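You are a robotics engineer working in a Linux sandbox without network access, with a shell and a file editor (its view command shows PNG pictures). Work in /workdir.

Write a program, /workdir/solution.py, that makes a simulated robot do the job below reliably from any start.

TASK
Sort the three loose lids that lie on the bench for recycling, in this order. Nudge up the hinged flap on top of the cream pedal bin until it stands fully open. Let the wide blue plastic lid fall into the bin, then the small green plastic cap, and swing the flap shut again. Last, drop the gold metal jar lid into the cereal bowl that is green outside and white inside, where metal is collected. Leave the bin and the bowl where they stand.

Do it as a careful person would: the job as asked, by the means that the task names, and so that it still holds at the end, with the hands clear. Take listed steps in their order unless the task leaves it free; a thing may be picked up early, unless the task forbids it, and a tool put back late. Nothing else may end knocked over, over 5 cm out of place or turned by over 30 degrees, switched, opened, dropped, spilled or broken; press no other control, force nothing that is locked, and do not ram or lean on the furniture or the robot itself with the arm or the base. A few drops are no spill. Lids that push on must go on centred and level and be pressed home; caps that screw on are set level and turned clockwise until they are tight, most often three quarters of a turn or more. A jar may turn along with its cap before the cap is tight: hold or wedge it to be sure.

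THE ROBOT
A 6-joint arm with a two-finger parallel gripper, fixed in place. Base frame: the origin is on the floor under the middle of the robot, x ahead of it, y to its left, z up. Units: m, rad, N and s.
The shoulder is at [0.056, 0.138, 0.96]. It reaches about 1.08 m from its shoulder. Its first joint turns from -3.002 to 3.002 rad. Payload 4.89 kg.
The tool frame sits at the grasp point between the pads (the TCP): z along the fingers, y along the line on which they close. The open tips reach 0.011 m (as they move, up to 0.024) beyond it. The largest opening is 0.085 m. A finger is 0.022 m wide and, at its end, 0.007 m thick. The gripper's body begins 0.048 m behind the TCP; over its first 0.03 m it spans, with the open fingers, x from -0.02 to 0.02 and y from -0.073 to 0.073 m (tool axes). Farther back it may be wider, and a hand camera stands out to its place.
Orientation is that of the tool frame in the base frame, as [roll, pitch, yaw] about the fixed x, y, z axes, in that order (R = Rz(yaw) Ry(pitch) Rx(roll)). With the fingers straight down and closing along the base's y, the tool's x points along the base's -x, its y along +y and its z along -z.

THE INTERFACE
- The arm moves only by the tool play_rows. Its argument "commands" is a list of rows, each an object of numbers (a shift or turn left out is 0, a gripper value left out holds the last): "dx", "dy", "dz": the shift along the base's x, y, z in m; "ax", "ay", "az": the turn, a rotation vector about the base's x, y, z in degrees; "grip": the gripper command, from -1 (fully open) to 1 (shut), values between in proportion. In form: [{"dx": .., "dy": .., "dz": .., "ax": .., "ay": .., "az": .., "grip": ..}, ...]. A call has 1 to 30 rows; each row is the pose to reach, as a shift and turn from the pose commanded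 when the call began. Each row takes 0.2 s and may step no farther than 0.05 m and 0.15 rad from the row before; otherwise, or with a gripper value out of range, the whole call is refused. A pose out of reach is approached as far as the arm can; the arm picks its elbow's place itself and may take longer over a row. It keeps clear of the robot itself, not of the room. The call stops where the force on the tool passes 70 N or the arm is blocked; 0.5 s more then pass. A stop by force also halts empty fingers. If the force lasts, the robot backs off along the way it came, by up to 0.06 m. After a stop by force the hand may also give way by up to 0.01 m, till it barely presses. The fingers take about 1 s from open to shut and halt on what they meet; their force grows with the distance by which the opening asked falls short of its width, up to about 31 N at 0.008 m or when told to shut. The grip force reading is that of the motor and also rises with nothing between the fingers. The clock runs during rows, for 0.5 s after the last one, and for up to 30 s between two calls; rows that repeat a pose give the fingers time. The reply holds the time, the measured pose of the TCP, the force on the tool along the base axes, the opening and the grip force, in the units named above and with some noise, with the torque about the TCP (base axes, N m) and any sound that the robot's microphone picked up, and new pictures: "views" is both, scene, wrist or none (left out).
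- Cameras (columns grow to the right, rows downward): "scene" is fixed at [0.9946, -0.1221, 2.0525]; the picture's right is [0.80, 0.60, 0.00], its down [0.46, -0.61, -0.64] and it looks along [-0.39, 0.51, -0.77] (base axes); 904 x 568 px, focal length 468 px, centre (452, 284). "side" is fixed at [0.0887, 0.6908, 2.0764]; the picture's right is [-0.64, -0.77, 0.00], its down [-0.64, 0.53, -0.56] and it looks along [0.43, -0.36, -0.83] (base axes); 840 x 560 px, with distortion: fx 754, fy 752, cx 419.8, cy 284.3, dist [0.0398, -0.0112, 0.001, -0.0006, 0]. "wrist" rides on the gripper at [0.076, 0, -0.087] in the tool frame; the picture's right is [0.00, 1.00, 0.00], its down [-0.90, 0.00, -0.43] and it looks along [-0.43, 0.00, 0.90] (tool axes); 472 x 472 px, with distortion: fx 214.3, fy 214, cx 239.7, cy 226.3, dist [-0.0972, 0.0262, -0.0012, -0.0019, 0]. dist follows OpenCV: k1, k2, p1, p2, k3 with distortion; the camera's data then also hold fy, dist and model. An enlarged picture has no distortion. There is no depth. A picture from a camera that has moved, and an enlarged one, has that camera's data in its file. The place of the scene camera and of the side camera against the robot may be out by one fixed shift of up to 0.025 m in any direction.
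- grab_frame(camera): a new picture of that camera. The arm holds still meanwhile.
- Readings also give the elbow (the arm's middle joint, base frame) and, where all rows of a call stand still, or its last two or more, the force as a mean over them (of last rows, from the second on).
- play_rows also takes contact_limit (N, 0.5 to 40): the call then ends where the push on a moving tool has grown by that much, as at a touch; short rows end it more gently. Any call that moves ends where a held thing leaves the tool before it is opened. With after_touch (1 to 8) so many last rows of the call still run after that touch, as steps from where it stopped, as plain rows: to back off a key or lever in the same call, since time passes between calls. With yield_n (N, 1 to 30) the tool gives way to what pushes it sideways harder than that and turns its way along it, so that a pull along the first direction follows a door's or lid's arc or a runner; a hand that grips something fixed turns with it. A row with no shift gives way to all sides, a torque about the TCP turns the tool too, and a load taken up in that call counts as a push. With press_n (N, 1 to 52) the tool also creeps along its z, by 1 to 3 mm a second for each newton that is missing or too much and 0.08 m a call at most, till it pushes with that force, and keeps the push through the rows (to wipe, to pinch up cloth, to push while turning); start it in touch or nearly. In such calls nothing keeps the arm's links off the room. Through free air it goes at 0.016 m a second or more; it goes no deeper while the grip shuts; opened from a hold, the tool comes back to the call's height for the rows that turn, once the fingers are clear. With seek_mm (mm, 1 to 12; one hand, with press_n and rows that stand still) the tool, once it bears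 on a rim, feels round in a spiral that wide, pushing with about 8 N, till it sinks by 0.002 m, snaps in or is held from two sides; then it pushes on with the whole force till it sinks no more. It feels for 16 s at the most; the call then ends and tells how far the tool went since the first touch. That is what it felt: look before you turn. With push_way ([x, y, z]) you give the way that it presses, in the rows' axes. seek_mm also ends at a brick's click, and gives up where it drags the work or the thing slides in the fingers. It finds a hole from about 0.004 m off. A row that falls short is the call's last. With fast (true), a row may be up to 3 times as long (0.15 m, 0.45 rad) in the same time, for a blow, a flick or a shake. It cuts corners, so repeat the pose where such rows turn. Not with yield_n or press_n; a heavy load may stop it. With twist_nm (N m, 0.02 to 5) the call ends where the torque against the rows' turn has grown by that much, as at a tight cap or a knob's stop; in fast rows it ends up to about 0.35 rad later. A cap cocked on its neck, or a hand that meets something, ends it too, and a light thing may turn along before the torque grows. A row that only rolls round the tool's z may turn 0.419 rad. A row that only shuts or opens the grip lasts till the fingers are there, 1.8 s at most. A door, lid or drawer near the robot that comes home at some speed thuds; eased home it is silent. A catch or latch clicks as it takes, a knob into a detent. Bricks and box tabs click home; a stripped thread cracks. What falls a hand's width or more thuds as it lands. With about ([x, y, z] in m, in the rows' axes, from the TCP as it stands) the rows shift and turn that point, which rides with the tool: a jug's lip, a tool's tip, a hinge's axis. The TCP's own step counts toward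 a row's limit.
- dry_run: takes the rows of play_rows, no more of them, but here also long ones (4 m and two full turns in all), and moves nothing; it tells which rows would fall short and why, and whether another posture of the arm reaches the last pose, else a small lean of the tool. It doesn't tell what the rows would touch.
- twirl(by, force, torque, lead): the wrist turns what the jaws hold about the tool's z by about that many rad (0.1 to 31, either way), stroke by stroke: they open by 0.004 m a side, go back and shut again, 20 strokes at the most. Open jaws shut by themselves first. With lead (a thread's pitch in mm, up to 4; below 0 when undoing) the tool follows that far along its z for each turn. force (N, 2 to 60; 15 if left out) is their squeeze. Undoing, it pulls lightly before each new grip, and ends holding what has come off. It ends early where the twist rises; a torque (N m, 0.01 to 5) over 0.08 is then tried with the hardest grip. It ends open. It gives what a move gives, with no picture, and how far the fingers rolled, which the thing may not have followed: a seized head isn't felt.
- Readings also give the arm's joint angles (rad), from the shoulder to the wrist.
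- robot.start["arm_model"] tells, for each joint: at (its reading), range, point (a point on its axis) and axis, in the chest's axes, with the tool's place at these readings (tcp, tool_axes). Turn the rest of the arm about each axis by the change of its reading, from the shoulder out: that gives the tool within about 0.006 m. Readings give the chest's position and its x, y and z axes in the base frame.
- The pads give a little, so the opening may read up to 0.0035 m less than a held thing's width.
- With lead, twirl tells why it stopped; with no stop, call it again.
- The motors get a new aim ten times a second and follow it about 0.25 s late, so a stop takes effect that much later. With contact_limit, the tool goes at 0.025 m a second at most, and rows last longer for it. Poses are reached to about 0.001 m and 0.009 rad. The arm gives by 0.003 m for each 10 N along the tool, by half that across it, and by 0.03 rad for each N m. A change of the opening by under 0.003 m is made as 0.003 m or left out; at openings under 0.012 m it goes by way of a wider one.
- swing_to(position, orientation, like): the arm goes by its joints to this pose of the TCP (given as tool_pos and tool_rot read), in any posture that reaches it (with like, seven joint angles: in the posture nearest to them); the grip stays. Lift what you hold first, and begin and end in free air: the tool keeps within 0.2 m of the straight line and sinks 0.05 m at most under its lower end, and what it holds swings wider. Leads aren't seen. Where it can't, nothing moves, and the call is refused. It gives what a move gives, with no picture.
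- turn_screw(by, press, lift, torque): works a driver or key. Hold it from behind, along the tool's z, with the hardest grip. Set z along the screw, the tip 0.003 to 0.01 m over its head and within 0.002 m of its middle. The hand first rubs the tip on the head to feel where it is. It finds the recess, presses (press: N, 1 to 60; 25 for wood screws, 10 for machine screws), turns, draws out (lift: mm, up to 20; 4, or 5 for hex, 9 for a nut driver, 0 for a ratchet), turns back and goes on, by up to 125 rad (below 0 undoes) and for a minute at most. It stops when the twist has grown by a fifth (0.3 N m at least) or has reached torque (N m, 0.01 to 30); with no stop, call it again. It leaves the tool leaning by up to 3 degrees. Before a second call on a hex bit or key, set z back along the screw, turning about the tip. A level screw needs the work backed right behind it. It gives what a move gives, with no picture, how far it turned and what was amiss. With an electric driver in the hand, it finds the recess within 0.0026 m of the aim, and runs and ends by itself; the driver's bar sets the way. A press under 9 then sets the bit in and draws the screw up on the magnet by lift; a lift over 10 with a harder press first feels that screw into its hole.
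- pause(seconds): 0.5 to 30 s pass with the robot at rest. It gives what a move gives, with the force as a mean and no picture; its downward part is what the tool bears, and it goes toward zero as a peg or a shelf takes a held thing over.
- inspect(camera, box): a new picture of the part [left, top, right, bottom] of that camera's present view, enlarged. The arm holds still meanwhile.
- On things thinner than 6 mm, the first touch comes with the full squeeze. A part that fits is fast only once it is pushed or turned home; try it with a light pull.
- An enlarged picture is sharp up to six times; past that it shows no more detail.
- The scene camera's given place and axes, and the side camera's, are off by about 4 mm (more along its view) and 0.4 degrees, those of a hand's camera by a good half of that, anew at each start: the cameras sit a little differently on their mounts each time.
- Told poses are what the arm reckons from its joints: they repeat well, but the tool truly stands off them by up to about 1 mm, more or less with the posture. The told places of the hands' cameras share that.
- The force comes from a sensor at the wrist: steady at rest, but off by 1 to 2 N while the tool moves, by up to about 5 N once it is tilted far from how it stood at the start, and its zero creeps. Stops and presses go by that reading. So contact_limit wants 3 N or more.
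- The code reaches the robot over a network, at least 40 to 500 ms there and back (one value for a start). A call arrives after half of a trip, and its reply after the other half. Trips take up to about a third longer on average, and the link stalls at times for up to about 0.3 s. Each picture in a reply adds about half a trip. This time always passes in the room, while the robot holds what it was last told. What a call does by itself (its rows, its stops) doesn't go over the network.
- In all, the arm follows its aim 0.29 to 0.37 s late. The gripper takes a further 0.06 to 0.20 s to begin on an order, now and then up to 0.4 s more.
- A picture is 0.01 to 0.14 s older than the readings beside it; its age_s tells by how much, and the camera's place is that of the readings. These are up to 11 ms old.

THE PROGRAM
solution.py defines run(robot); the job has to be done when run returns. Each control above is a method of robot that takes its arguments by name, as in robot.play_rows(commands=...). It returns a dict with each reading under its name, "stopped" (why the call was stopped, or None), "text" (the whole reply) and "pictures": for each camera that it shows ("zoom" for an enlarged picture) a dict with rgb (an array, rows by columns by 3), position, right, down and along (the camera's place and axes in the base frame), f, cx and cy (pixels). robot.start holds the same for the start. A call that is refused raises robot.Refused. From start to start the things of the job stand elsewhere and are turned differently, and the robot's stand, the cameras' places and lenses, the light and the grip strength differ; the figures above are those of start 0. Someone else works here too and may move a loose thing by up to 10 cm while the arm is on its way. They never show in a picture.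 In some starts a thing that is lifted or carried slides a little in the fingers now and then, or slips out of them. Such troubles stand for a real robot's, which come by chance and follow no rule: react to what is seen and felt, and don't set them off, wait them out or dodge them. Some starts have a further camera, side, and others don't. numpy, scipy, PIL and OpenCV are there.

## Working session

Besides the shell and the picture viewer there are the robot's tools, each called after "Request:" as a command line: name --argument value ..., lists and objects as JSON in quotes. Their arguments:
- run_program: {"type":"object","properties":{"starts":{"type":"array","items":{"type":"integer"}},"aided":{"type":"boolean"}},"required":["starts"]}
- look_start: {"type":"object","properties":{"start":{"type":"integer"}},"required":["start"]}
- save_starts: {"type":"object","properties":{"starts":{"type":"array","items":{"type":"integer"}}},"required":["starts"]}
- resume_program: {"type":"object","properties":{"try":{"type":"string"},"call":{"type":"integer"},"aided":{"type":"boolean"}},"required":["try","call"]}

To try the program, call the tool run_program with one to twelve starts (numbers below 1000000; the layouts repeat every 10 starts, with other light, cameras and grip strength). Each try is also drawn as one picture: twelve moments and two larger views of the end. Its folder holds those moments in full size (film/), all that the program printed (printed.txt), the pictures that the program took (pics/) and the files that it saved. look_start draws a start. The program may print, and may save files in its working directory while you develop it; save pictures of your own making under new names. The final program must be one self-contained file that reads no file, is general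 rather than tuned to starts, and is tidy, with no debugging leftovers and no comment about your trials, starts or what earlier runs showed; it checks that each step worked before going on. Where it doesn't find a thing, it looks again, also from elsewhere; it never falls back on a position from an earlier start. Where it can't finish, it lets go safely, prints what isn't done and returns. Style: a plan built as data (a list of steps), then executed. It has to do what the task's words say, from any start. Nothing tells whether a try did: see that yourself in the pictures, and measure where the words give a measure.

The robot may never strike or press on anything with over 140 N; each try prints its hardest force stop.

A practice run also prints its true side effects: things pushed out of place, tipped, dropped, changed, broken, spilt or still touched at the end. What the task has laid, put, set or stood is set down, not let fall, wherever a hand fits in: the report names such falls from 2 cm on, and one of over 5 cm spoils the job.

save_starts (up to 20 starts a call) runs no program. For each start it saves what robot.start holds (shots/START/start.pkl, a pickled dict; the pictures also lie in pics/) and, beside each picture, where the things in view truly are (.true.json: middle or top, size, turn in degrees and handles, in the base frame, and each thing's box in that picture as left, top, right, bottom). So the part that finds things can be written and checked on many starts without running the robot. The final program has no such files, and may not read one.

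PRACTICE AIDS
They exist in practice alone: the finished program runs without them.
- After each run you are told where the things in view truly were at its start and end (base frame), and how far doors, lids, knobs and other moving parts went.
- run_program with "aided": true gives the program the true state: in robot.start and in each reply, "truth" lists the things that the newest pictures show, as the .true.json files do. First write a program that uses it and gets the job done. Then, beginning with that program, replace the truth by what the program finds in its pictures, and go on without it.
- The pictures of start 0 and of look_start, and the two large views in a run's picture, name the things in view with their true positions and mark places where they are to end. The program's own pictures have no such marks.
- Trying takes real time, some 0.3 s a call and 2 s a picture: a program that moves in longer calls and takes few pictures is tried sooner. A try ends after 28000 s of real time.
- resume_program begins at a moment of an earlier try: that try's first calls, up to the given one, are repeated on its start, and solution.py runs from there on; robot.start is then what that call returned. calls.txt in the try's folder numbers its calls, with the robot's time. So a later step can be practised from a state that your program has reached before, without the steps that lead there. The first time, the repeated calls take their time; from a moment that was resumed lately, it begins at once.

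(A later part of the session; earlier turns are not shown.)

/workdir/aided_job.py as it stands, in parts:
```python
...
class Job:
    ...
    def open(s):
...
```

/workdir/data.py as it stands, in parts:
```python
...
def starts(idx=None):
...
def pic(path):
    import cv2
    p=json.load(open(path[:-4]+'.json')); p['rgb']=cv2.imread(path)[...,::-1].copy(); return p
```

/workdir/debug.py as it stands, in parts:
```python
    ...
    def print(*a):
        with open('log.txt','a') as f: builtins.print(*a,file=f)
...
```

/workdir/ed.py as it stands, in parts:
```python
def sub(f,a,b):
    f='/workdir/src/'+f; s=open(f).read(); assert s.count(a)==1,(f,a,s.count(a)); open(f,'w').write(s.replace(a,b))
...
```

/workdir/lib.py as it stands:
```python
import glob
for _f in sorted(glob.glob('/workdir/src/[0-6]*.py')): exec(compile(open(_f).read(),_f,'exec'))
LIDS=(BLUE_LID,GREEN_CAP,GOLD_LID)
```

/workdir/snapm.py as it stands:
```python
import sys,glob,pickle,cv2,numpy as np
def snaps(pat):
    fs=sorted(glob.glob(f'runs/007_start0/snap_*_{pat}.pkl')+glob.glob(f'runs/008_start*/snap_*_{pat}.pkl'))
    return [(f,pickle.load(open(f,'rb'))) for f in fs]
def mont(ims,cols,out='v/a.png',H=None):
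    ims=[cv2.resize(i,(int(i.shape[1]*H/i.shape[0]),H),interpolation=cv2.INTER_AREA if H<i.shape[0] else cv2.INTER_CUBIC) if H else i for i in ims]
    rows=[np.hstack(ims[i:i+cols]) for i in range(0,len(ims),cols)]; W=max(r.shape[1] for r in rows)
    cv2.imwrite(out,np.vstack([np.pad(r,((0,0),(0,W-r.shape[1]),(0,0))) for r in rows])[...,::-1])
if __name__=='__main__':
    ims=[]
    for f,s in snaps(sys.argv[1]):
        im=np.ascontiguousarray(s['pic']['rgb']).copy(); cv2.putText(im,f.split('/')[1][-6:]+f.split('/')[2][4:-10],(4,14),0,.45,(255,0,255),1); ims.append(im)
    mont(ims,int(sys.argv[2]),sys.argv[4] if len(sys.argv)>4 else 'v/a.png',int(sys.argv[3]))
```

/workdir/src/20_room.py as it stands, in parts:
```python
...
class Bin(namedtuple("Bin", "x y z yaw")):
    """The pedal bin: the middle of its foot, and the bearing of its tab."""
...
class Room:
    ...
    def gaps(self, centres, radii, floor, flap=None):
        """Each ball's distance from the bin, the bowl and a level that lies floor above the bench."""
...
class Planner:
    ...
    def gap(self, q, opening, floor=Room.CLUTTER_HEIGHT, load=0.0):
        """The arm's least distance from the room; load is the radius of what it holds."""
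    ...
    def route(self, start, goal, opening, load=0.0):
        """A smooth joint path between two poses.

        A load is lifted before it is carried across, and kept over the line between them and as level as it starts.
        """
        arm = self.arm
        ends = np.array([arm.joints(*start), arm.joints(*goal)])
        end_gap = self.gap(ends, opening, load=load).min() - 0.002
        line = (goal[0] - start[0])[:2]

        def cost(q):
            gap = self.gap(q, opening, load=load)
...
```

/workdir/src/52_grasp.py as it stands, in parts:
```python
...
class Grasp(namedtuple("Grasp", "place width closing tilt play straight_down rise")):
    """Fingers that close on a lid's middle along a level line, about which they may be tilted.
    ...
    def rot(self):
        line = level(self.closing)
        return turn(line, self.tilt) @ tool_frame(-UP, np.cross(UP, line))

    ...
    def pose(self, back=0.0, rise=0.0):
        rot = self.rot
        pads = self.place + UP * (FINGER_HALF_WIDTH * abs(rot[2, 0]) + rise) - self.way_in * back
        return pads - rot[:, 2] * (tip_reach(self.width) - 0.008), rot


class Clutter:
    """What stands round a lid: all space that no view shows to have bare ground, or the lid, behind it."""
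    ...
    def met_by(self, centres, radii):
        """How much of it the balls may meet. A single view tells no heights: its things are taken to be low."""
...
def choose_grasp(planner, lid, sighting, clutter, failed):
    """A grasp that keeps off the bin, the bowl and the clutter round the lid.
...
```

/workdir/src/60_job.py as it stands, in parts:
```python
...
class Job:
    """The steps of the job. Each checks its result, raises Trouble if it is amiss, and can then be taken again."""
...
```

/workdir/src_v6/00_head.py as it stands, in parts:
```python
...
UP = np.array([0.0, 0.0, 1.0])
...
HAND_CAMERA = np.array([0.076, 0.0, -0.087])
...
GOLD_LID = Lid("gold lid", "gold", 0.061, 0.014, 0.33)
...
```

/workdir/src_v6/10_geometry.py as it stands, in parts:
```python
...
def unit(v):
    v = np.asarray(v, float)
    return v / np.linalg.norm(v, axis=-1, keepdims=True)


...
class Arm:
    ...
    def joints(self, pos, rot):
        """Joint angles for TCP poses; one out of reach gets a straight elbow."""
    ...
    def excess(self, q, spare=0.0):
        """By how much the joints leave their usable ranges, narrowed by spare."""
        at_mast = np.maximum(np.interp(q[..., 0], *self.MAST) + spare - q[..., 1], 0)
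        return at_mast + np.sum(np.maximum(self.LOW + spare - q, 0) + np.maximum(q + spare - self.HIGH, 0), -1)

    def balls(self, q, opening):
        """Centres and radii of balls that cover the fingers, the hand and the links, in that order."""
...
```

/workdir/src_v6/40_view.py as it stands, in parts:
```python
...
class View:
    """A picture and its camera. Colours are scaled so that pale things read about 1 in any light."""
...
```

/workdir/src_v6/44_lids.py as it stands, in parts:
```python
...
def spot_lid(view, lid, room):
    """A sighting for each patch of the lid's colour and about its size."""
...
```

Request:
run_program --starts '[640,642,644,647]' --aided true

```text
start 640: the program ran to its end; ended at 997 s after 491 calls; force stops 0; side effects: none; picture: runs/049_start640/film.png
truly, at the start (base frame, m): pedal bin lid middle [0.48, 0.482, 1.263], turned to -0.0 degrees (shut 0.0, open 94.0); lid middle [0.834, 0.127, 0.913], turned -45.0 degrees; pedal bin middle [0.481, 0.481, 1.072], turned -135.0 degrees; lid middle [0.665, 0.24, 0.909], turned -45.0 degrees; lid middle [0.764, 0.198, 0.907], turned -45.0 degrees; cereal bowl middle [0.938, 0.351, 0.934], turned 68.0 degrees
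truly, at the end (base frame, m): pedal bin lid middle [0.48, 0.482, 1.263], turned to -0.0 degrees (shut 0.0, open 94.0); lid middle [1.02, 0.25, 0.913], turned -115.0 degrees; pedal bin middle [0.481, 0.481, 1.072], turned -135.0 degrees; lid middle [0.821, 0.311, 0.909], turned 140.0 degrees; lid middle [0.895, 0.438, 0.928], turned -163.0 degrees; cereal bowl middle [0.938, 0.351, 0.934], turned 68.0 degrees; kitchen scale tare button middle [1.032, 0.473, 0.919], slid to -0.0 (shut 0.0, open 0.002); mug middle [1.053, 0.159, 0.947], turned 170.0 degrees; sink stopper middle [1.124, 0.304, 0.917], turned -45.0 degrees; mug middle [0.622, 0.58, 0.947], turned -75.0 degrees; kitchen scale middle [1.054, 0.573, 0.909], turned -45.0 degrees; kettle lid middle [0.823, 0.704, 1.115], turned to -0.0 degrees (shut 0.0, open 82.0); kettle base middle [0.826, 0.701, 0.911], turned 135.0 degrees; kettle middle [0.804, 0.724, 1.014], turned 135.0 degrees; cutlery drawer middle [0.984, 0.057, 0.746], slid to 0.0001 (shut 0.0, open 0.38); measuring jug middle [1.209, 0.46, 0.972], turned -45.0 degrees
truly, parts that move: pedal bin lid turns from 0 (shut) to 94 (open) degrees: -0 at the start, -0 to -0 on the way, -0 at the end; kitchen scale tare button slides from 0 (shut) to 2 (open) mm: -0 at the start, -0 to -0 on the way, -0 at the end; kettle lid turns from 0 (shut) to 82 (open) degrees: -0 at the start, -0 to -0 on the way, -0 at the end; cutlery drawer slides from 0 (shut) to 380 (open) mm: 0.1 at the start, 0.1 to 0.1 on the way, 0.1 at the end; towel drawer slides from 0 (shut) to 380 (open) mm: 0 at the start, 0 to 0 on the way, 0 at the end; toaster lever slides from 0 (shut) to 76 (open) mm: -0 at the start, -0 to -0 on the way, -0 at the end; toaster browning dial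 turns from 0 (shut) to 250 (open) degrees: 100 at the start, 100 to 100 on the way, 100 at the end; pedal turns from 0 (shut) to 6 (open) degrees: -0 at the start, -0 to -0 on the way, -0 at the end
RESULT gold ([0.812, 0.342, 0.907], 0) ok [] []
RESULT gold ([0.893, 0.238, 0.907], 180) ok [] ['mug 600mm 130deg']
RESULT blue ([1.386, 0.339, 1.067], 0) FAIL ['the arm stopped short: stopped in row 9:', 'the fingers closed to 0.052 m, not on th', 'the arm stopped short: stopped in row 16', 'the arm stopped short: stopped in row 10'] []
RESULT blue ([1.386, 0.339, 1.067], 0) FAIL ['the arm stopped short: stopped in row 16', 'the fingers closed to 0.052 m, not on th', 'the fingers closed to 0.052 m, not on th', 'the fingers closed to 0.052 m, not on th'] ['mug 4mm 15deg']
RESULT green ([0.949, 0.161, 0.909], 180) ok [] []
RESULT green ([0.804, 0.238, 0.909], 180) ok [] ['mug 602mm 115deg']
All steps are done.

start 642: the program ran to its end; ended at 482 s after 252 calls; force stops 0; side effects: none; picture: runs/049_start642/film.png
truly, at the start (base frame, m): pedal bin lid middle [0.515, 0.517, 1.263], turned to -0.0 degrees (shut 0.0, open 94.0); lid middle [0.87, 0.163, 0.913], turned -45.0 degrees; pedal bin middle [0.516, 0.516, 1.072], turned -135.0 degrees; lid middle [0.7, 0.276, 0.909], turned -45.0 degrees; lid middle [0.799, 0.233, 0.907], turned -45.0 degrees; cereal bowl middle [0.873, 0.416, 0.934], turned 59.0 degrees
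truly, at the end (base frame, m): pedal bin lid middle [0.515, 0.517, 1.263], turned to -0.0 degrees (shut 0.0, open 94.0); lid middle [0.953, 0.205, 0.913], turned -1.0 degrees; pedal bin middle [0.516, 0.516, 1.072], turned -135.0 degrees; lid middle [0.972, 0.495, 0.909], turned -153.0 degrees; lid middle [0.891, 0.308, 0.907], turned 119.0 degrees; cereal bowl middle [0.873, 0.416, 0.934], turned 59.0 degrees; kitchen scale tare button middle [1.067, 0.508, 0.919], slid to -0.0 (shut 0.0, open 0.002); kitchen scale middle [1.089, 0.608, 0.909], turned -45.0 degrees; kettle lid middle [0.858, 0.739, 1.115], turned to -0.0 degrees (shut 0.0, open 82.0); kettle middle [0.839, 0.759, 1.014], turned 135.0 degrees; kettle base middle [0.861, 0.737, 0.911], turned 135.0 degrees; sink stopper middle [1.16, 0.339, 0.917], turned -45.0 degrees; measuring jug middle [1.245, 0.495, 0.972], turned -45.0 degrees; mug middle [0.658, 0.615, 0.947], turned -75.0 degrees; kettle base plug middle [1.073, 0.819, 1.06], turned -45.0 degrees; kettle base cord middle [1.025, 0.81, 0.934]
truly, parts that move: pedal bin lid turns from 0 (shut) to 94 (open) degrees: -0 at the start, -0 to -0 on the way, -0 at the end; kettle lid turns from 0 (shut) to 82 (open) degrees: -0 at the start, -0 to -0 on the way, -0 at the end; kitchen scale tare button slides from 0 (shut) to 2 (open) mm: -0 at the start, -0 to -0 on the way, -0 at the end; cutlery drawer slides from 0 (shut) to 380 (open) mm: 0.1 at the start, 0.1 to 0.1 on the way, 0.1 at the end; towel drawer slides from 0 (shut) to 380 (open) mm: 0 at the start, 0 to 0 on the way, 0 at the end
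RESULT gold ([0.727, 0.39, 0.907], 0) ok [] []
RESULT gold ([0.755, 0.343, 0.907], 0) ok [] []
RESULT blue ([0.808, 0.319, 0.913], 0) ok [] []
RESULT blue ([0.763, 0.326, 0.913], 0) ok [] []
RESULT green ([0.793, 0.35, 0.909], 0) ok [] []
RESULT green ([1.082, 0.126, 0.909], 0) ok [] ['mug 600mm 130deg']
All steps are done.

start 644: the program ran to its end; ended at 483 s after 262 calls; force stops 0; side effects: none; picture: runs/049_start644/film.png
truly, at the start (base frame, m): pedal bin lid middle [0.515, 0.446, 1.263], turned to -0.0 degrees (shut 0.0, open 94.0); lid middle [0.87, 0.092, 0.913], turned -45.0 degrees; pedal bin middle [0.516, 0.445, 1.072], turned -135.0 degrees; lid middle [0.7, 0.205, 0.909], turned -45.0 degrees; lid middle [0.799, 0.163, 0.907], turned -45.0 degrees; cereal bowl middle [0.81, 0.347, 0.934], turned -143.0 degrees
truly, at the end (base frame, m): pedal bin lid middle [0.515, 0.446, 1.263], turned to -0.0 degrees (shut 0.0, open 94.0); lid middle [0.781, 0.207, 0.913], turned -152.0 degrees; pedal bin middle [0.516, 0.445, 1.072], turned -135.0 degrees; lid middle [0.983, 0.206, 0.909], turned 75.0 degrees; lid middle [0.693, 0.41, 0.907], turned 32.0 degrees; cereal bowl middle [0.81, 0.347, 0.934], turned -143.0 degrees; mug middle [1.089, 0.127, 0.947], turned 155.0 degrees; sink stopper middle [1.16, 0.269, 0.917], turned -45.0 degrees; kitchen scale tare button middle [1.067, 0.438, 0.919], slid to -0.0 (shut 0.0, open 0.002); measuring jug middle [1.245, 0.424, 0.972], turned -45.0 degrees; breakfast plate middle [1.28, -0.007, 0.912], turned -45.0 degrees; kitchen scale middle [1.089, 0.537, 0.909], turned -45.0 degrees; dish brush middle [1.336, 0.191, 0.92], turned -41.0 degrees; teaspoon middle [1.096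, -0.177, 0.907], turned -45.0 degrees
truly, parts that move: pedal bin lid turns from 0 (shut) to 94 (open) degrees: -0 at the start, -0 to -0 on the way, -0 at the end; kettle lid turns from 0 (shut) to 82 (open) degrees: -0 at the start, -0 to -0 on the way, -0 at the end; kitchen scale tare button slides from 0 (shut) to 2 (open) mm: -0 at the start, -0 to -0 on the way, -0 at the end; pedal turns from 0 (shut) to 6 (open) degrees: -0 at the start, -0 to -0 on the way, -0 at the end; towel drawer slides from 0 (shut) to 380 (open) mm: 0 at the start, 0 to 0 on the way, 0 at the end; toaster lever slides from 0 (shut) to 76 (open) mm: -0 at the start, -0 to -0 on the way, -0 at the end
RESULT gold ([0.793, 0.188, 0.907], 0) ok [] ['mug 600mm -130deg']
RESULT gold ([0.72, 0.267, 0.907], 0) ok [] ['mug 600mm 130deg']
RESULT blue ([0.789, 0.171, 0.913], 0) ok [] []
RESULT blue ([0.768, 0.227, 0.913], 180) ok [] []
RESULT green ([1.049, 0.032, 0.909], 0) ok [] []
RESULT green ([1.063, -0.02, 0.909], 180) ok [] []
All steps are done.

start 647: the program ran to its end; ended at 618 s after 312 calls; force stops 0; side effects: none; picture: runs/049_start647/film.png
truly, at the start (base frame, m): pedal bin lid middle [0.48, 0.482, 1.263], turned to -0.0 degrees (shut 0.0, open 94.0); lid middle [0.834, 0.127, 0.913], turned -45.0 degrees; pedal bin middle [0.481, 0.481, 1.072], turned -135.0 degrees; lid middle [0.665, 0.24, 0.909], turned -45.0 degrees; lid middle [0.764, 0.198, 0.907], turned -45.0 degrees; cereal bowl middle [0.905, 0.362, 0.934], turned -122.0 degrees
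truly, at the end (base frame, m): pedal bin lid middle [0.48, 0.481, 1.263], turned to -0.0 degrees (shut 0.0, open 94.0); lid middle [0.986, 0.251, 0.913], turned -160.0 degrees; pedal bin middle [0.48, 0.481, 1.072], turned -135.0 degrees; lid middle [0.959, 0.142, 0.909], turned 118.0 degrees; lid middle [0.82, 0.465, 0.907], turned -150.0 degrees; cereal bowl middle [0.88, 0.389, 0.934], turned -134.0 degrees; mug middle [1.054, 0.163, 0.947], turned 155.0 degrees; sink stopper middle [1.124, 0.304, 0.917], turned -45.0 degrees; kitchen scale tare button middle [1.032, 0.473, 0.919], slid to -0.0 (shut 0.0, open 0.002); cutlery drawer middle [0.984, 0.057, 0.746], slid to 0.0001 (shut 0.0, open 0.38); breakfast plate middle [1.245, 0.028, 0.912], turned -45.0 degrees; measuring jug middle [1.209, 0.46, 0.972], turned -45.0 degrees; dish brush middle [1.301, 0.226, 0.92], turned -41.0 degrees; teaspoon middle [1.061, -0.141, 0.907], turned -45.0 degrees; kitchen scale middle [1.054, 0.573, 0.909], turned -45.0 degrees
truly, parts that move: pedal bin lid turns from 0 (shut) to 94 (open) degrees: -0 at the start, -0 to -0 on the way, -0 at the end; kitchen scale tare button slides from 0 (shut) to 2 (open) mm: -0 at the start, -0 to -0 on the way, -0 at the end; kettle lid turns from 0 (shut) to 82 (open) degrees: -0 at the start, -0 to -0 on the way, -0 at the end; cutlery drawer slides from 0 (shut) to 380 (open) mm: 0.1 at the start, 0.1 to 0.1 on the way, 0.1 at the end; towel drawer slides from 0 (shut) to 380 (open) mm: 0 at the start, 0 to 0 on the way, 0 at the end; kettle switch turns from 0 (shut) to 14 (open) degrees: 0 at the start, 0 to 0 on the way, 0 at the end; pedal turns from 0 (shut) to 6 (open) degrees: -0 at the start, -0 to -0 on the way, -0 at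 the end; toaster browning dial turns from 0 (shut) to 250 (open) degrees: 100 at the start, 100 to 100 on the way, 100 at the end
RESULT gold ([0.748, 0.423, 0.907], 180) ok [] ['mug 600mm 130deg']
RESULT gold ([0.827, 0.458, 0.907], 180) FAIL ['the gold lid is no longer in front of th', 'the fingers closed to 0.047 m, not on th', 'the fingers closed to 0.048 m, not on th', 'the fingers closed to 0.048 m, not on th'] ['cereal bowl 37mm -12deg']
RESULT blue ([1.089, 0.045, 0.913], 180) ok [] []
RESULT blue ([1.09, 0.012, 0.913], 180) ok [] []
RESULT green ([0.954, 0.148, 0.909], 180) ok [] []
RESULT green ([0.973, 0.075, 0.909], 180) ok [] []
All steps are done.
```

```bash
cd /workdir && awk '/RESULT gold/{n++} n==2' runs/049_start647/log.txt | cut -c1-220 | head -70; echo ------; awk '/RESULT blue/{n++} n==1' runs/049_start640/log.txt | cut -c1-200 | head -60
```

```text
RESULT gold ([0.748, 0.423, 0.907], 180) ok [] ['mug 600mm 130deg']
      spot_bowl [0.91, 0.363, 0.899] 0.50 eye[0.74, 0.32, 1.19]
      spot_lid [0.834, 0.447, 0.906] 0.37 eye[0.76, 0.42, 1.24]
      choose_grasp [0.834, 0.447, 0.906] w0.061 cl96 tilt-18
      spot_lid  eye[0.71, 0.44, 1.04]
trouble the gold lid is no longer in front of the hand
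      spot_bowl [0.91, 0.363, 0.899] 0.50 eye[0.74, 0.32, 1.19]
      spot_lid [0.836, 0.447, 0.906] 0.39 [1.178, 0.142, 0.929] 0.19E17 eye[0.77, 0.42, 1.25]
      choose_grasp [0.836, 0.447, 0.906] w0.061 cl276 tilt18
      spot_lid [0.833, 0.451, 0.906] 0.44 eye[0.86, 0.45, 1.08]
 187.8 [0.8257, 0.4498, 0.9321] F [-0.5, 0.5, -1.0] w 0.0812 stopped in row 14: the force on the tool changed by as much  []
trouble the fingers closed to 0.047 m, not on the gold lid
      spot_bowl [0.91, 0.363, 0.899] 0.51 eye[0.74, 0.32, 1.19]
      spot_lid [0.836, 0.448, 0.906] 0.37 [1.177, 0.144, 0.929] 0.19E17 eye[0.77, 0.42, 1.25]
      choose_grasp [0.836, 0.448, 0.906] w0.061 cl336 tilt18
      spot_lid [0.834, 0.452, 0.906] 0.45 eye[0.85, 0.47, 1.08]
 230.6 [0.8325, 0.4472, 0.9286] F [-1.0, -0.6, 1.1] w 0.0816 stopped in row 4: the force on the tool changed by as much a []
trouble the fingers closed to 0.048 m, not on the gold lid
      spot_bowl [0.899, 0.379, 0.899] 0.52 eye[0.74, 0.32, 1.19]
      spot_lid [0.829, 0.455, 0.906] 0.39 [1.177, 0.143, 0.929] 0.19E18 eye[0.77, 0.42, 1.25]
      choose_grasp [0.829, 0.455, 0.906] w0.061 cl144 tilt-18
      spot_lid [0.83, 0.466, 0.906] 0.37 eye[0.76, 0.36, 1.04]
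 281.4 [0.8272, 0.461, 0.928] F [-1.4, -1.3, 1.8] w 0.0816 stopped in row 4: the force on the tool changed by as much a []
trouble the fingers closed to 0.048 m, not on the gold lid
------
RESULT blue ([0.834, 0.127, 0.913], 0) ok [] ['mug 600mm -130deg']
      spot_bowl [0.937, 0.35, 0.899] 0.56 eye[0.77, 0.31, 1.19]
      spot_lid [1.021, 0.251, 0.912] 0.40 [1.062, 0.156, 0.912] 0.29 eye[0.84, 0.22, 1.24]
      spot_lid [1.02, 0.252, 0.912] 0.34 [1.04, 0.164, 0.932] 0.26E17 eye[0.88, 0.23, 1.23]
      spot_lid [1.02, 0.252, 0.912] 0.34 [1.036, 0.157, 0.932] 0.26E22 eye[0.9, 0.16, 1.25]
      spot_lid [0.678, 0.395, 0.932] 0.23E-18 eye[0.76, -0.5, 2.29]
      spot_lid [1.021, 0.252, 0.912] 0.34 [1.038, 0.158, 0.932] 0.25E12 eye[0.9, 0.16, 1.25]
      spot_lid [1.01, 0.255, 0.912] 0.43 [0.01, 0.663, 0.912] 0.22 eye[1.29, -0.1, 1.83]
      spot_lid [1.021, 0.249, 0.912] 0.37 eye[0.68, 0.4, 1.28]
      spot_lid  eye[0.01, 0.66, 1.26]
      spot_lid [1.021, 0.251, 0.912] 0.44 [1.045, 0.161, 0.932] 0.32E4 eye[0.81, 0.22, 1.35]
      spot_lid [1.02, 0.251, 0.912] 0.44 [1.053, 0.16, 0.912] 0.29 eye[0.86, 0.25, 1.27]
      spot_lid  eye[0.88, 0.04, 1.32]
      spot_lid [1.019, 0.25, 0.912] 0.40 [1.052, 0.168, 0.932] 0.37E-42 eye[0.77, 0.43, 1.32]
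      spot_lid  eye[0.92, 0.08, 1.21]
      spot_lid  eye[0.87, -0.14, 1.27]
      choose_grasp [1.02, 0.252, 0.912] w0.066 cl336 tilt54
 320.5 [0.9964, 0.2002, 1.008] F [-2.7, -2.0, 1.2] w 0.0852 stopped in row 9: the force on the tool changed by as much a []
trouble the arm stopped short: stopped in row 9: the force on the tool changed by as much as was asked; the commanded pose now lies on the row's line, as far along as the tool got
      spot_bowl [0.937, 0.35, 0.899] 0.56 eye[0.76, 0.31, 1.19]
      spot_lid [1.019, 0.251, 0.912] 0.37 [1.055, 0.164, 0.912] 0.28 eye[0.88, 0.23, 1.23]
      spot_lid [1.021, 0.252, 0.912] 0.34 [1.035, 0.157, 0.932] 0.24E21 eye[0.91, 0.16, 1.23]
      spot_lid [0.701, 0.346, 0.932] 0.23E12 [0.335, 0.363, 0.932] 0.19E48 [1.033, 0.266, 0.912] 0.18 eye[0.76, -0.5, 2.29]
      spot_lid [1.021, 0.252, 0.912] 0.32 [1.035, 0.157, 0.932] 0.25E21 eye[0.91, 0.16, 1.23]
      spot_lid [1.009, 0.254, 0.912] 0.43 [0.017, 0.663, 0.912] 0.16 [0.531, 0.68, 0.912] 0.15 eye[1.29, -0.1, 1.83]
      spot_lid [1.022, 0.25, 0.912] 0.47 eye[0.7, 0.35, 1.28]
      spot_lid [1.021, 0.252, 0.912] 0.40 [1.04, 0.163, 0.932] 0.29E24 eye[0.83, 0.23, 1.32]
      spot_lid  eye[0.91, 0.06, 1.27]
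      spot_lid [1.018, 0.249, 0.912] 0.38 eye[0.8, 0.42, 1.27]
      spot_lid  eye[0.91, -0.11, 1.21]
      choose_grasp [1.019, 0.251, 0.912] w0.066 cl312 tilt54
      spot_lid [1.018, 0.249, 0.912] 0.50 eye[0.99, 0.23, 1.1]
 386.6 [1.0121, 0.2429, 0.9831] F [-1.0, -2.1, -0.2] w 0.0772 stopped in row 3: the force on the tool changed by as much a []
trouble the fingers closed to 0.052 m, not on the blue lid
      spot_bowl [0.937, 0.35, 0.899] 0.55 eye[0.77, 0.31, 1.19]
      spot_lid [1.019, 0.251, 0.912] 0.34 [1.052, 0.161, 0.912] 0.26 eye[0.88, 0.23, 1.23]
      spot_lid [1.02, 0.253, 0.912] 0.33 [1.037, 0.16, 0.932] 0.25E27 eye[0.91, 0.16, 1.23]
      spot_lid [0.696, 0.342, 0.932] 0.23E13 [1.03, 0.266, 0.912] 0.22 eye[0.76, -0.5, 2.29]
      spot_lid [1.021, 0.253, 0.912] 0.32 [1.038, 0.157, 0.932] 0.25E13 eye[0.91, 0.16, 1.23]
      spot_lid [1.01, 0.255, 0.912] 0.44 [0.018, 0.664, 0.912] 0.16 eye[1.29, -0.1, 1.83]
      spot_lid [1.02, 0.249, 0.912] 0.50 eye[0.7, 0.34, 1.28]
      spot_lid [1.02, 0.25, 0.912] 0.43 [1.04, 0.164, 0.932] 0.28E23 eye[0.83, 0.23, 1.32]
      spot_lid  eye[0.91, 0.06, 1.27]
      spot_lid [1.019, 0.25, 0.912] 0.38 eye[0.8, 0.42, 1.27]
      spot_lid  eye[0.91, -0.11, 1.21]
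      choose_grasp [1.019, 0.251, 0.912] w0.066 cl132 tilt-36
 461.2 [0.9882, 0.2239, 0.989] F [-0.6, -2.1, -0.1] w 0.0772 stopped in row 16: the force on the tool changed by as much  []
trouble the arm stopped short: stopped in row 16: the force on the tool changed by as much as was asked; the commanded pose now lies on the row's line, as far along as the tool got
      spot_bowl [0.937, 0.35, 0.899] 0.55 eye[0.76, 0.31, 1.19]
      spot_lid [1.021, 0.251, 0.912] 0.32 [1.052, 0.16, 0.912] 0.28 eye[0.88, 0.23, 1.23]
      spot_lid [1.02, 0.252, 0.912] 0.32 [1.036, 0.157, 0.932] 0.25E16 eye[0.91, 0.16, 1.23]
      spot_lid [0.696, 0.361, 0.932] 0.23E-9 [1.034, 0.268, 0.912] 0.22 eye[0.76, -0.5, 2.29]
      spot_lid [1.021, 0.252, 0.912] 0.32 [1.036, 0.156, 0.932] 0.25E17 eye[0.91, 0.16, 1.23]
      spot_lid [1.01, 0.255, 0.912] 0.43 [0.017, 0.664, 0.912] 0.17 [0.532, 0.681, 0.912] 0.15 eye[1.29, -0.1, 1.83]
      spot_lid [1.022, 0.248, 0.912] 0.42 eye[0.7, 0.36, 1.28]
      spot_lid [1.021, 0.25, 0.912] 0.42 [1.04, 0.163, 0.932] 0.29E23 eye[0.83, 0.23, 1.32]
      spot_lid  eye[0.91, 0.06, 1.27]
      spot_lid [1.019, 0.25, 0.912] 0.37 eye[0.8, 0.42, 1.27]
      spot_lid  eye[0.91, -0.11, 1.21]
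      choose_grasp [1.021, 0.251, 0.912] w0.066 cl336 tilt54
```

```bash
cd /workdir && grep -n "grab_frame" runs/049_start647/calls.txt | awk '{print $1,$2,$3,$4,$5,$6}' | sed -n 12,40p; ls runs/049_start647/pics | grep png | tr '\n' ' '
```

```text
18:18 28.5 s grab_frame  
20:20 31.9 s grab_frame  
25:25 44.2 s grab_frame  
33:33 61.1 s grab_frame  
37:37 66.0 s grab_frame  
40:40 68.8 s grab_frame  
42:42 73.0 s grab_frame  
44:44 74.8 s grab_frame  
47:47 82.1 s grab_frame  
50:50 89.3 s grab_frame  
54:54 99.3 s grab_frame  
62:62 115.2 s grab_frame  
66:66 120.0 s grab_frame  
69:69 122.9 s grab_frame  
71:71 127.0 s grab_frame  
73:73 130.9 s grab_frame  
75:75 133.7 s grab_frame  
80:80 147.1 s grab_frame  
84:84 153.8 s grab_frame  
86:86 157.9 s grab_frame  
88:88 161.8 s grab_frame  
90:90 164.3 s grab_frame  
96:96 183.1 s grab_frame  
106:106 203.5 s grab_frame  
108:108 207.7 s grab_frame  
110:110 211.6 s grab_frame  
112:112 214.1 s grab_frame  
116:116 224.3 s grab_frame  
126:126 243.9 s grab_frame  
000_scene.png 000_side.png 000_wrist.png 003_scene.png 004_wrist.png 005_side.png 008_wrist.png 009_scene.png 010_wrist.png 011_side.png 014_wrist.png 017_wrist.png 018_scene.png 019_wrist.png 020_side.png 022_wrist.png 029_wrist.png 040_wrist.png 045_scene.png 048_wrist.png 051_wrist.png 053_wrist.png 057_wrist.png 061_wrist.png 067_wrist.png 077_wrist.png 081_scene.png 084_wrist.png 087_wrist.png 089_wrist.png 092_wrist.png 098_wrist.png 103_wrist.png 105_wrist.png 108_wrist.png 110_wrist.png 118_wrist.png 129_wrist.png 132_wrist.png 134_wrist.png 136_wrist.png 141_wrist.png 152_wrist.png 155_wrist.png 158_wrist.png 160_wrist.png 166_wrist.png 175_scene.png 178_wrist.png 179_scene.png 180_wrist.png 181_side.png 183_wrist.png 189_wrist.png 198_wrist.png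 202_scene.png 205_wrist.png 207_wrist.png 209_wrist.png 213_wrist.png 216_wrist.png 222_wrist.png 230_wrist.png 235_scene.png 239_wrist.png 241_wrist.png 243_wrist.png 247_wrist.png 250_wrist.png 254_wrist.png 263_wrist.png 267_scene.png 271_wrist.png 272_scene.png 273_wrist.png 274_side.png 276_wrist.png 281_wrist.png 290_wrist.png 294_scene.png 297_wrist.png 299_wrist.png 302_wrist.png 305_wrist.png 311_wrist.png 319_wrist.png 324_scene.png 327_wrist.png 329_wrist.png 332_wrist.png 335_wrist.png 340_wrist.png 348_wrist.png 352_scene.png 
```

```bash
cd /workdir && cat > tre2.py <<'E'
import data,sys,pickle
from snapm import mont
exec(open('lib.py').read())
class Fake:
    def __init__(s,st): s.start=st
name,p,tr,_,st=next(data.starts([7]))
job=Job(Fake(st)); room=job.room; arm=job.arm; pl=job.planner
room.bench=.899; room.bin=Bin(.481,.481,.899,np.radians(135)); room.bowl=np.array([.91,.363,.899]); lid=GOLD_LID
N=(105,108,110)
V=[View(data.pic('runs/049_start647/pics/%d_wrist.png'%n),.899) for n in N]
s=max(spot_lid(V[0],lid,room),key=lambda s:s.score); print(s.place)
cl=Clutter(lid,s,V); rows=[]
for closing,tilt,play,sd in itertools.product(range(0,360,12),range(-54,55,18),(.02,.011),(True,False)):
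    g=Grasp(s.place,lid.diameter,np.radians(closing),tilt,play,sd,.16)
    q = arm.joints(*map(np.array, zip(*(g.pose(*stage) for stage in [(0,0),(.03,0),(.06,0),(.06,.08),(.06,.16)]))))
    if arm.excess(q, spare=0.03).max() > 0 or np.abs(np.diff(q, axis=0)).max() > 0.7: continue
    c,r=arm.balls(q,g.opening); gap=room.gaps(c,r,-1.).min(); cg=room.gaps(c[2:,:2].mean(1),.4*lid.diameter,-1.).min()
    if room.gaps(c[:,8:],r[8:],0.).min()<.003 or gap<-.012 or pl.gap(q[-1],g.opening)<.02: continue
    rows.append((closing,tilt,play,sd,gap,cg,cl.met_by(c[:3,:16],r[:16]).max(),1+unit(g.rot@(UP*.04-HAND_CAMERA))[2]))
for x in sorted(rows,key=lambda x:100*max(.012-min(x[4:6]),0)+x[6]+.025*abs(x[1])+30*(.02-x[2]))[:24]: print('cl%3d t%3d p%.3f %5s bowl %.3f carried %.3f clutter %.2f flat %.2f'%x)
g=choose_grasp(pl,lid,s,cl,[]); print(np.degrees(g.closing),g[3:])
mont([data.pic('runs/049_start647/pics/%03d_wrist.png'%n)['rgb'] for n in (*N,98,118,141)],3,H=400)
E
python3 tre2.py
```

```text
[0.83555019 0.44743011 0.906     ]
cl 96 t-18 p0.020 False bowl -0.004 carried 0.026 clutter 0.15 flat 0.34
cl 96 t-18 p0.011 False bowl -0.001 carried 0.025 clutter 0.15 flat 0.34
cl276 t 18 p0.020 False bowl -0.004 carried 0.026 clutter 0.20 flat 0.03
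cl276 t 18 p0.011 False bowl -0.001 carried 0.025 clutter 0.20 flat 0.03
cl312 t 18 p0.020 False bowl -0.012 carried 0.015 clutter 0.03 flat 0.03
cl324 t 18 p0.020 False bowl -0.012 carried 0.010 clutter 0.02 flat 0.03
cl132 t-18 p0.020 False bowl -0.012 carried 0.015 clutter 0.15 flat 0.34
cl144 t-18 p0.020 False bowl -0.012 carried 0.010 clutter 0.15 flat 0.34
cl108 t-18 p0.011 False bowl -0.012 carried 0.022 clutter 0.15 flat 0.34
84.0 (-18, 0.02, True, 0.075)
```

View /workdir/v/a.png

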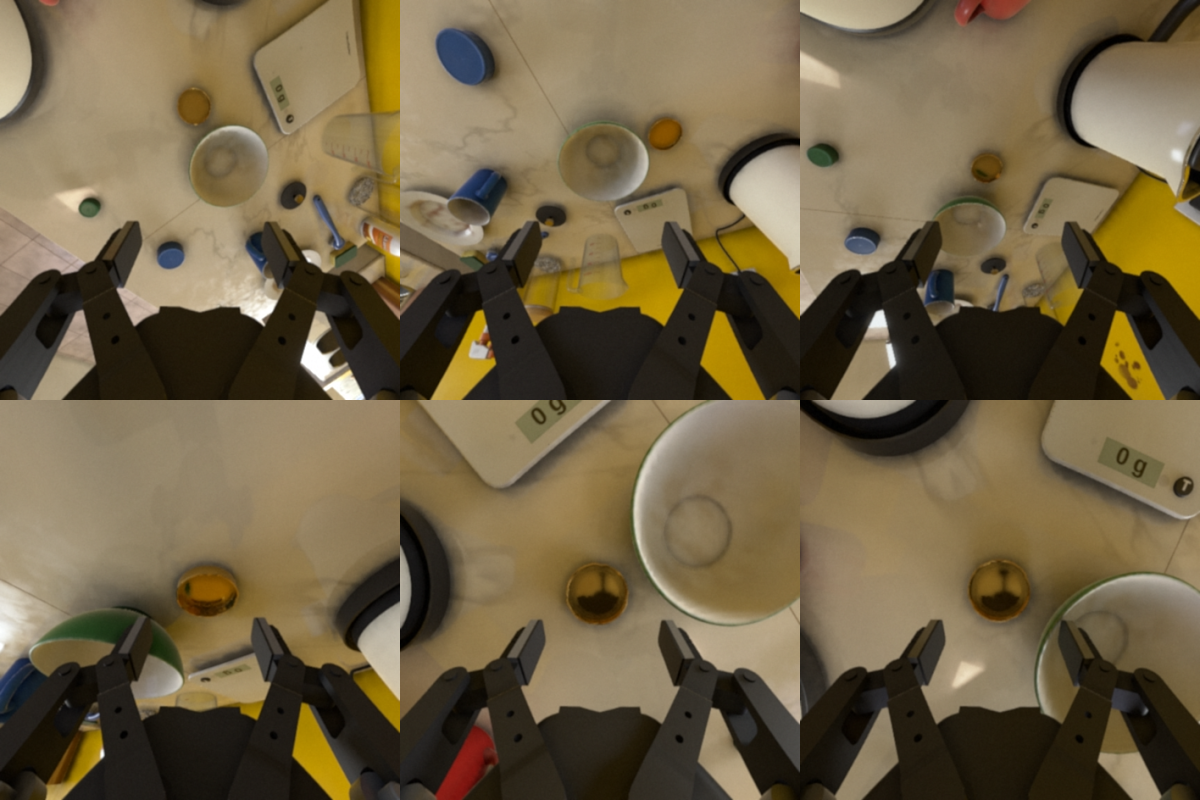

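```bash
cd /workdir && python3 - <<'E'
from ed import *
sub('20_room.py','A load is lifted before it is carried across, and kept over the line between them and as level as it starts.','A load is lifted before it is carried across, kept over the line between them, and tipped only as needed.')
E
./build.sh; awk 'length>120{print FILENAME": "FNR}' solution.py; python3 -m pyflakes solution.py 2>/dev/null; diff solution_v6.py solution.py; cp -r src src_v7; cp solution.py solution_v7.py; md5sum solution.py
```

```text
1280 solution.py
288,291c288,291
<     def bend(self, ends, lift, freedom, to_joints, cost):
<         """Joints along a curve between the ends, whose inner control points are lifted, then moved to cost least."""
<         best = np.linspace(*ends, 5)
<         best[1:4] += lift
---
>     def bend(self, ends, lifts, freedom, to_joints, cost):
>         """Joints along a curve between the ends. Its inner control points take the best of the lifts, then move on."""
>         tries = np.linspace(*ends, 5) + np.array(lifts)[:, None] * np.c_[[0, 1, 1, 1, 0]]
>         best = tries[np.argmin(cost(to_joints(self.curve(tries, 32))))]
303c303
<         A load is lifted before it is carried across, and kept over the line between them and as level as it starts.
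---
>         A load is lifted before it is carried across, kept over the line between them, and tipped only as needed.
330,332c330,334
<                 poses, freedom = np.block([[start[0], np.zeros(3)], [goal[0], twist]]), [0.2, 0.2, 0.4, 0, 0, 1]
<                 for lift in (0.35, 0.0):
<                     yield self.bend(poses, [0, 0, lift, 0, 0, 0], freedom, from_space, cost), self.LEAST_GAP
---
>                 poses = np.block([[start[0], np.zeros(3)], [goal[0], twist]])
>                 sideways = np.cross(arm.outward(goal[0]), UP)
>                 for tips, loose in (((0, 0.5, 0.8, 1.1), 0.4), ((0,), 0.0)):
>                     lifts = [[0, 0, lift, *sideways * tip] for lift in (0, 0.15, 0.3, 0.45) for tip in tips]
>                     yield self.bend(poses, lifts, [0.2, 0.2, 0.4, loose, loose, 1], from_space, cost), self.LEAST_GAP
337c339
<                 yield self.bend(ends, share * to_upright, 1.0, np.asarray, cost), self.LEAST_GAP
---
>                 yield self.bend(ends, [share * to_upright], 1.0, np.asarray, cost), self.LEAST_GAP
791c793
< class Grasp(namedtuple("Grasp", "place width closing tilt play straight_down")):
---
> class Grasp(namedtuple("Grasp", "place width closing tilt play straight_down rise")):
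794c796
<     They open by play more than the lid's width, and come in straight down or along their own length.
---
>     They open by play more than the lid's width, come down by rise, and then in: straight down or along their length.
798c800
<     RISE = 0.16  # and of the descent before it
---
>     FULL_RISE = 0.16
842c844
<         lowness = np.exp(-np.maximum(centres[..., 2] - radii - self.bench, 0) / (0.04 * count))
---
>         lowness = np.clip(1 - (centres[..., 2] - radii - self.bench) / (0.06 * count), 0, 1)
846c848
< def choose_grasp(planner, lid, sighting, clutter, lean, failed):
---
> def choose_grasp(planner, lid, sighting, clutter, failed):
849c851
<     It should lean outward by about lean, give the hand camera a steep view and be unlike those that failed.
---
>     It should be upright, which holds best, give the hand camera a steep view and be unlike those that failed.
852d853
<     wanted = leaning(arm.outward(sighting.place), lean)[:, 2]
854d854
<     stages = [(0, 0), (Grasp.BACK / 2, 0), (Grasp.BACK, 0), (Grasp.BACK, Grasp.RISE / 2), (Grasp.BACK, Grasp.RISE)]
860,861c860,861
<         return (1.5 * (np.linalg.norm(rot[:, 2] - wanted) + max(flatness - 0.35, 0) + likeness)
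<                 + 30 * (0.02 - grasp.play) + 0.1 * (not grasp.straight_down))
---
>         return (1.5 * (np.linalg.norm(rot[:, 2] + UP) + max(flatness - 0.35, 0) + likeness) + 30 * (0.02 - grasp.play)
>                 + 0.1 * (not grasp.straight_down) + 2 * (Grasp.FULL_RISE - grasp.rise))
863a864
>         stages = [(0, 0), (Grasp.BACK / 2, 0), (Grasp.BACK, 0), (Grasp.BACK, grasp.rise / 2), (Grasp.BACK, grasp.rise)]
874c875
<         return in_the_way + 100 * max(0.012 - gap, 0) + abs(q[0, 5]) / 40
---
>         return in_the_way * Grasp.FULL_RISE / grasp.rise + 100 * max(0.012 - gap, 0) + abs(q[0, 5]) / 40
880c881
<     options = itertools.product(lines, range(-54, 55, 18), (0.02, 0.011), (True, False))
---
>     options = itertools.product(lines, range(-54, 55, 18), (0.02, 0.011), (True, False), (Grasp.FULL_RISE, 0.075))
1125c1126
<     def pick(self, lid, lean, sighting, view):
---
>     def pick(self, lid, sighting, view):
1137,1138c1138,1139
<                 self.grasp = grasp = choose_grasp(self.planner, lid, sighting, clutter, lean, self.failed_grasps)
<                 above = grasp.pose(Grasp.BACK, Grasp.RISE)
---
>                 self.grasp = grasp = choose_grasp(self.planner, lid, sighting, clutter, self.failed_grasps)
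>                 above = grasp.pose(Grasp.BACK, grasp.rise)
1164c1165
<             hand.move([(hand.pos - grasp.way_in * (swing + 0.003), hand.rot)], 0.005)
---
>             hand.move([(hand.pos - grasp.way_in * (swing + 0.0025), hand.rot)], 0.005)
1180c1181
<                 self.pick(lid, 54, *self.scout.find_lid(lid))
---
>                 self.pick(lid, *self.scout.find_lid(lid))
1206c1207
<             self.pick(lid, 25, sighting, view)
---
>             self.pick(lid, sighting, view)
1239c1240
<             self.hand.travel(grasp.pose(0, Grasp.BACK + Grasp.RISE))
---
>             self.hand.travel(grasp.pose(0, Grasp.BACK + grasp.rise))
41cec0f90921cec9e7bedaa5177818ad  solution.py
```

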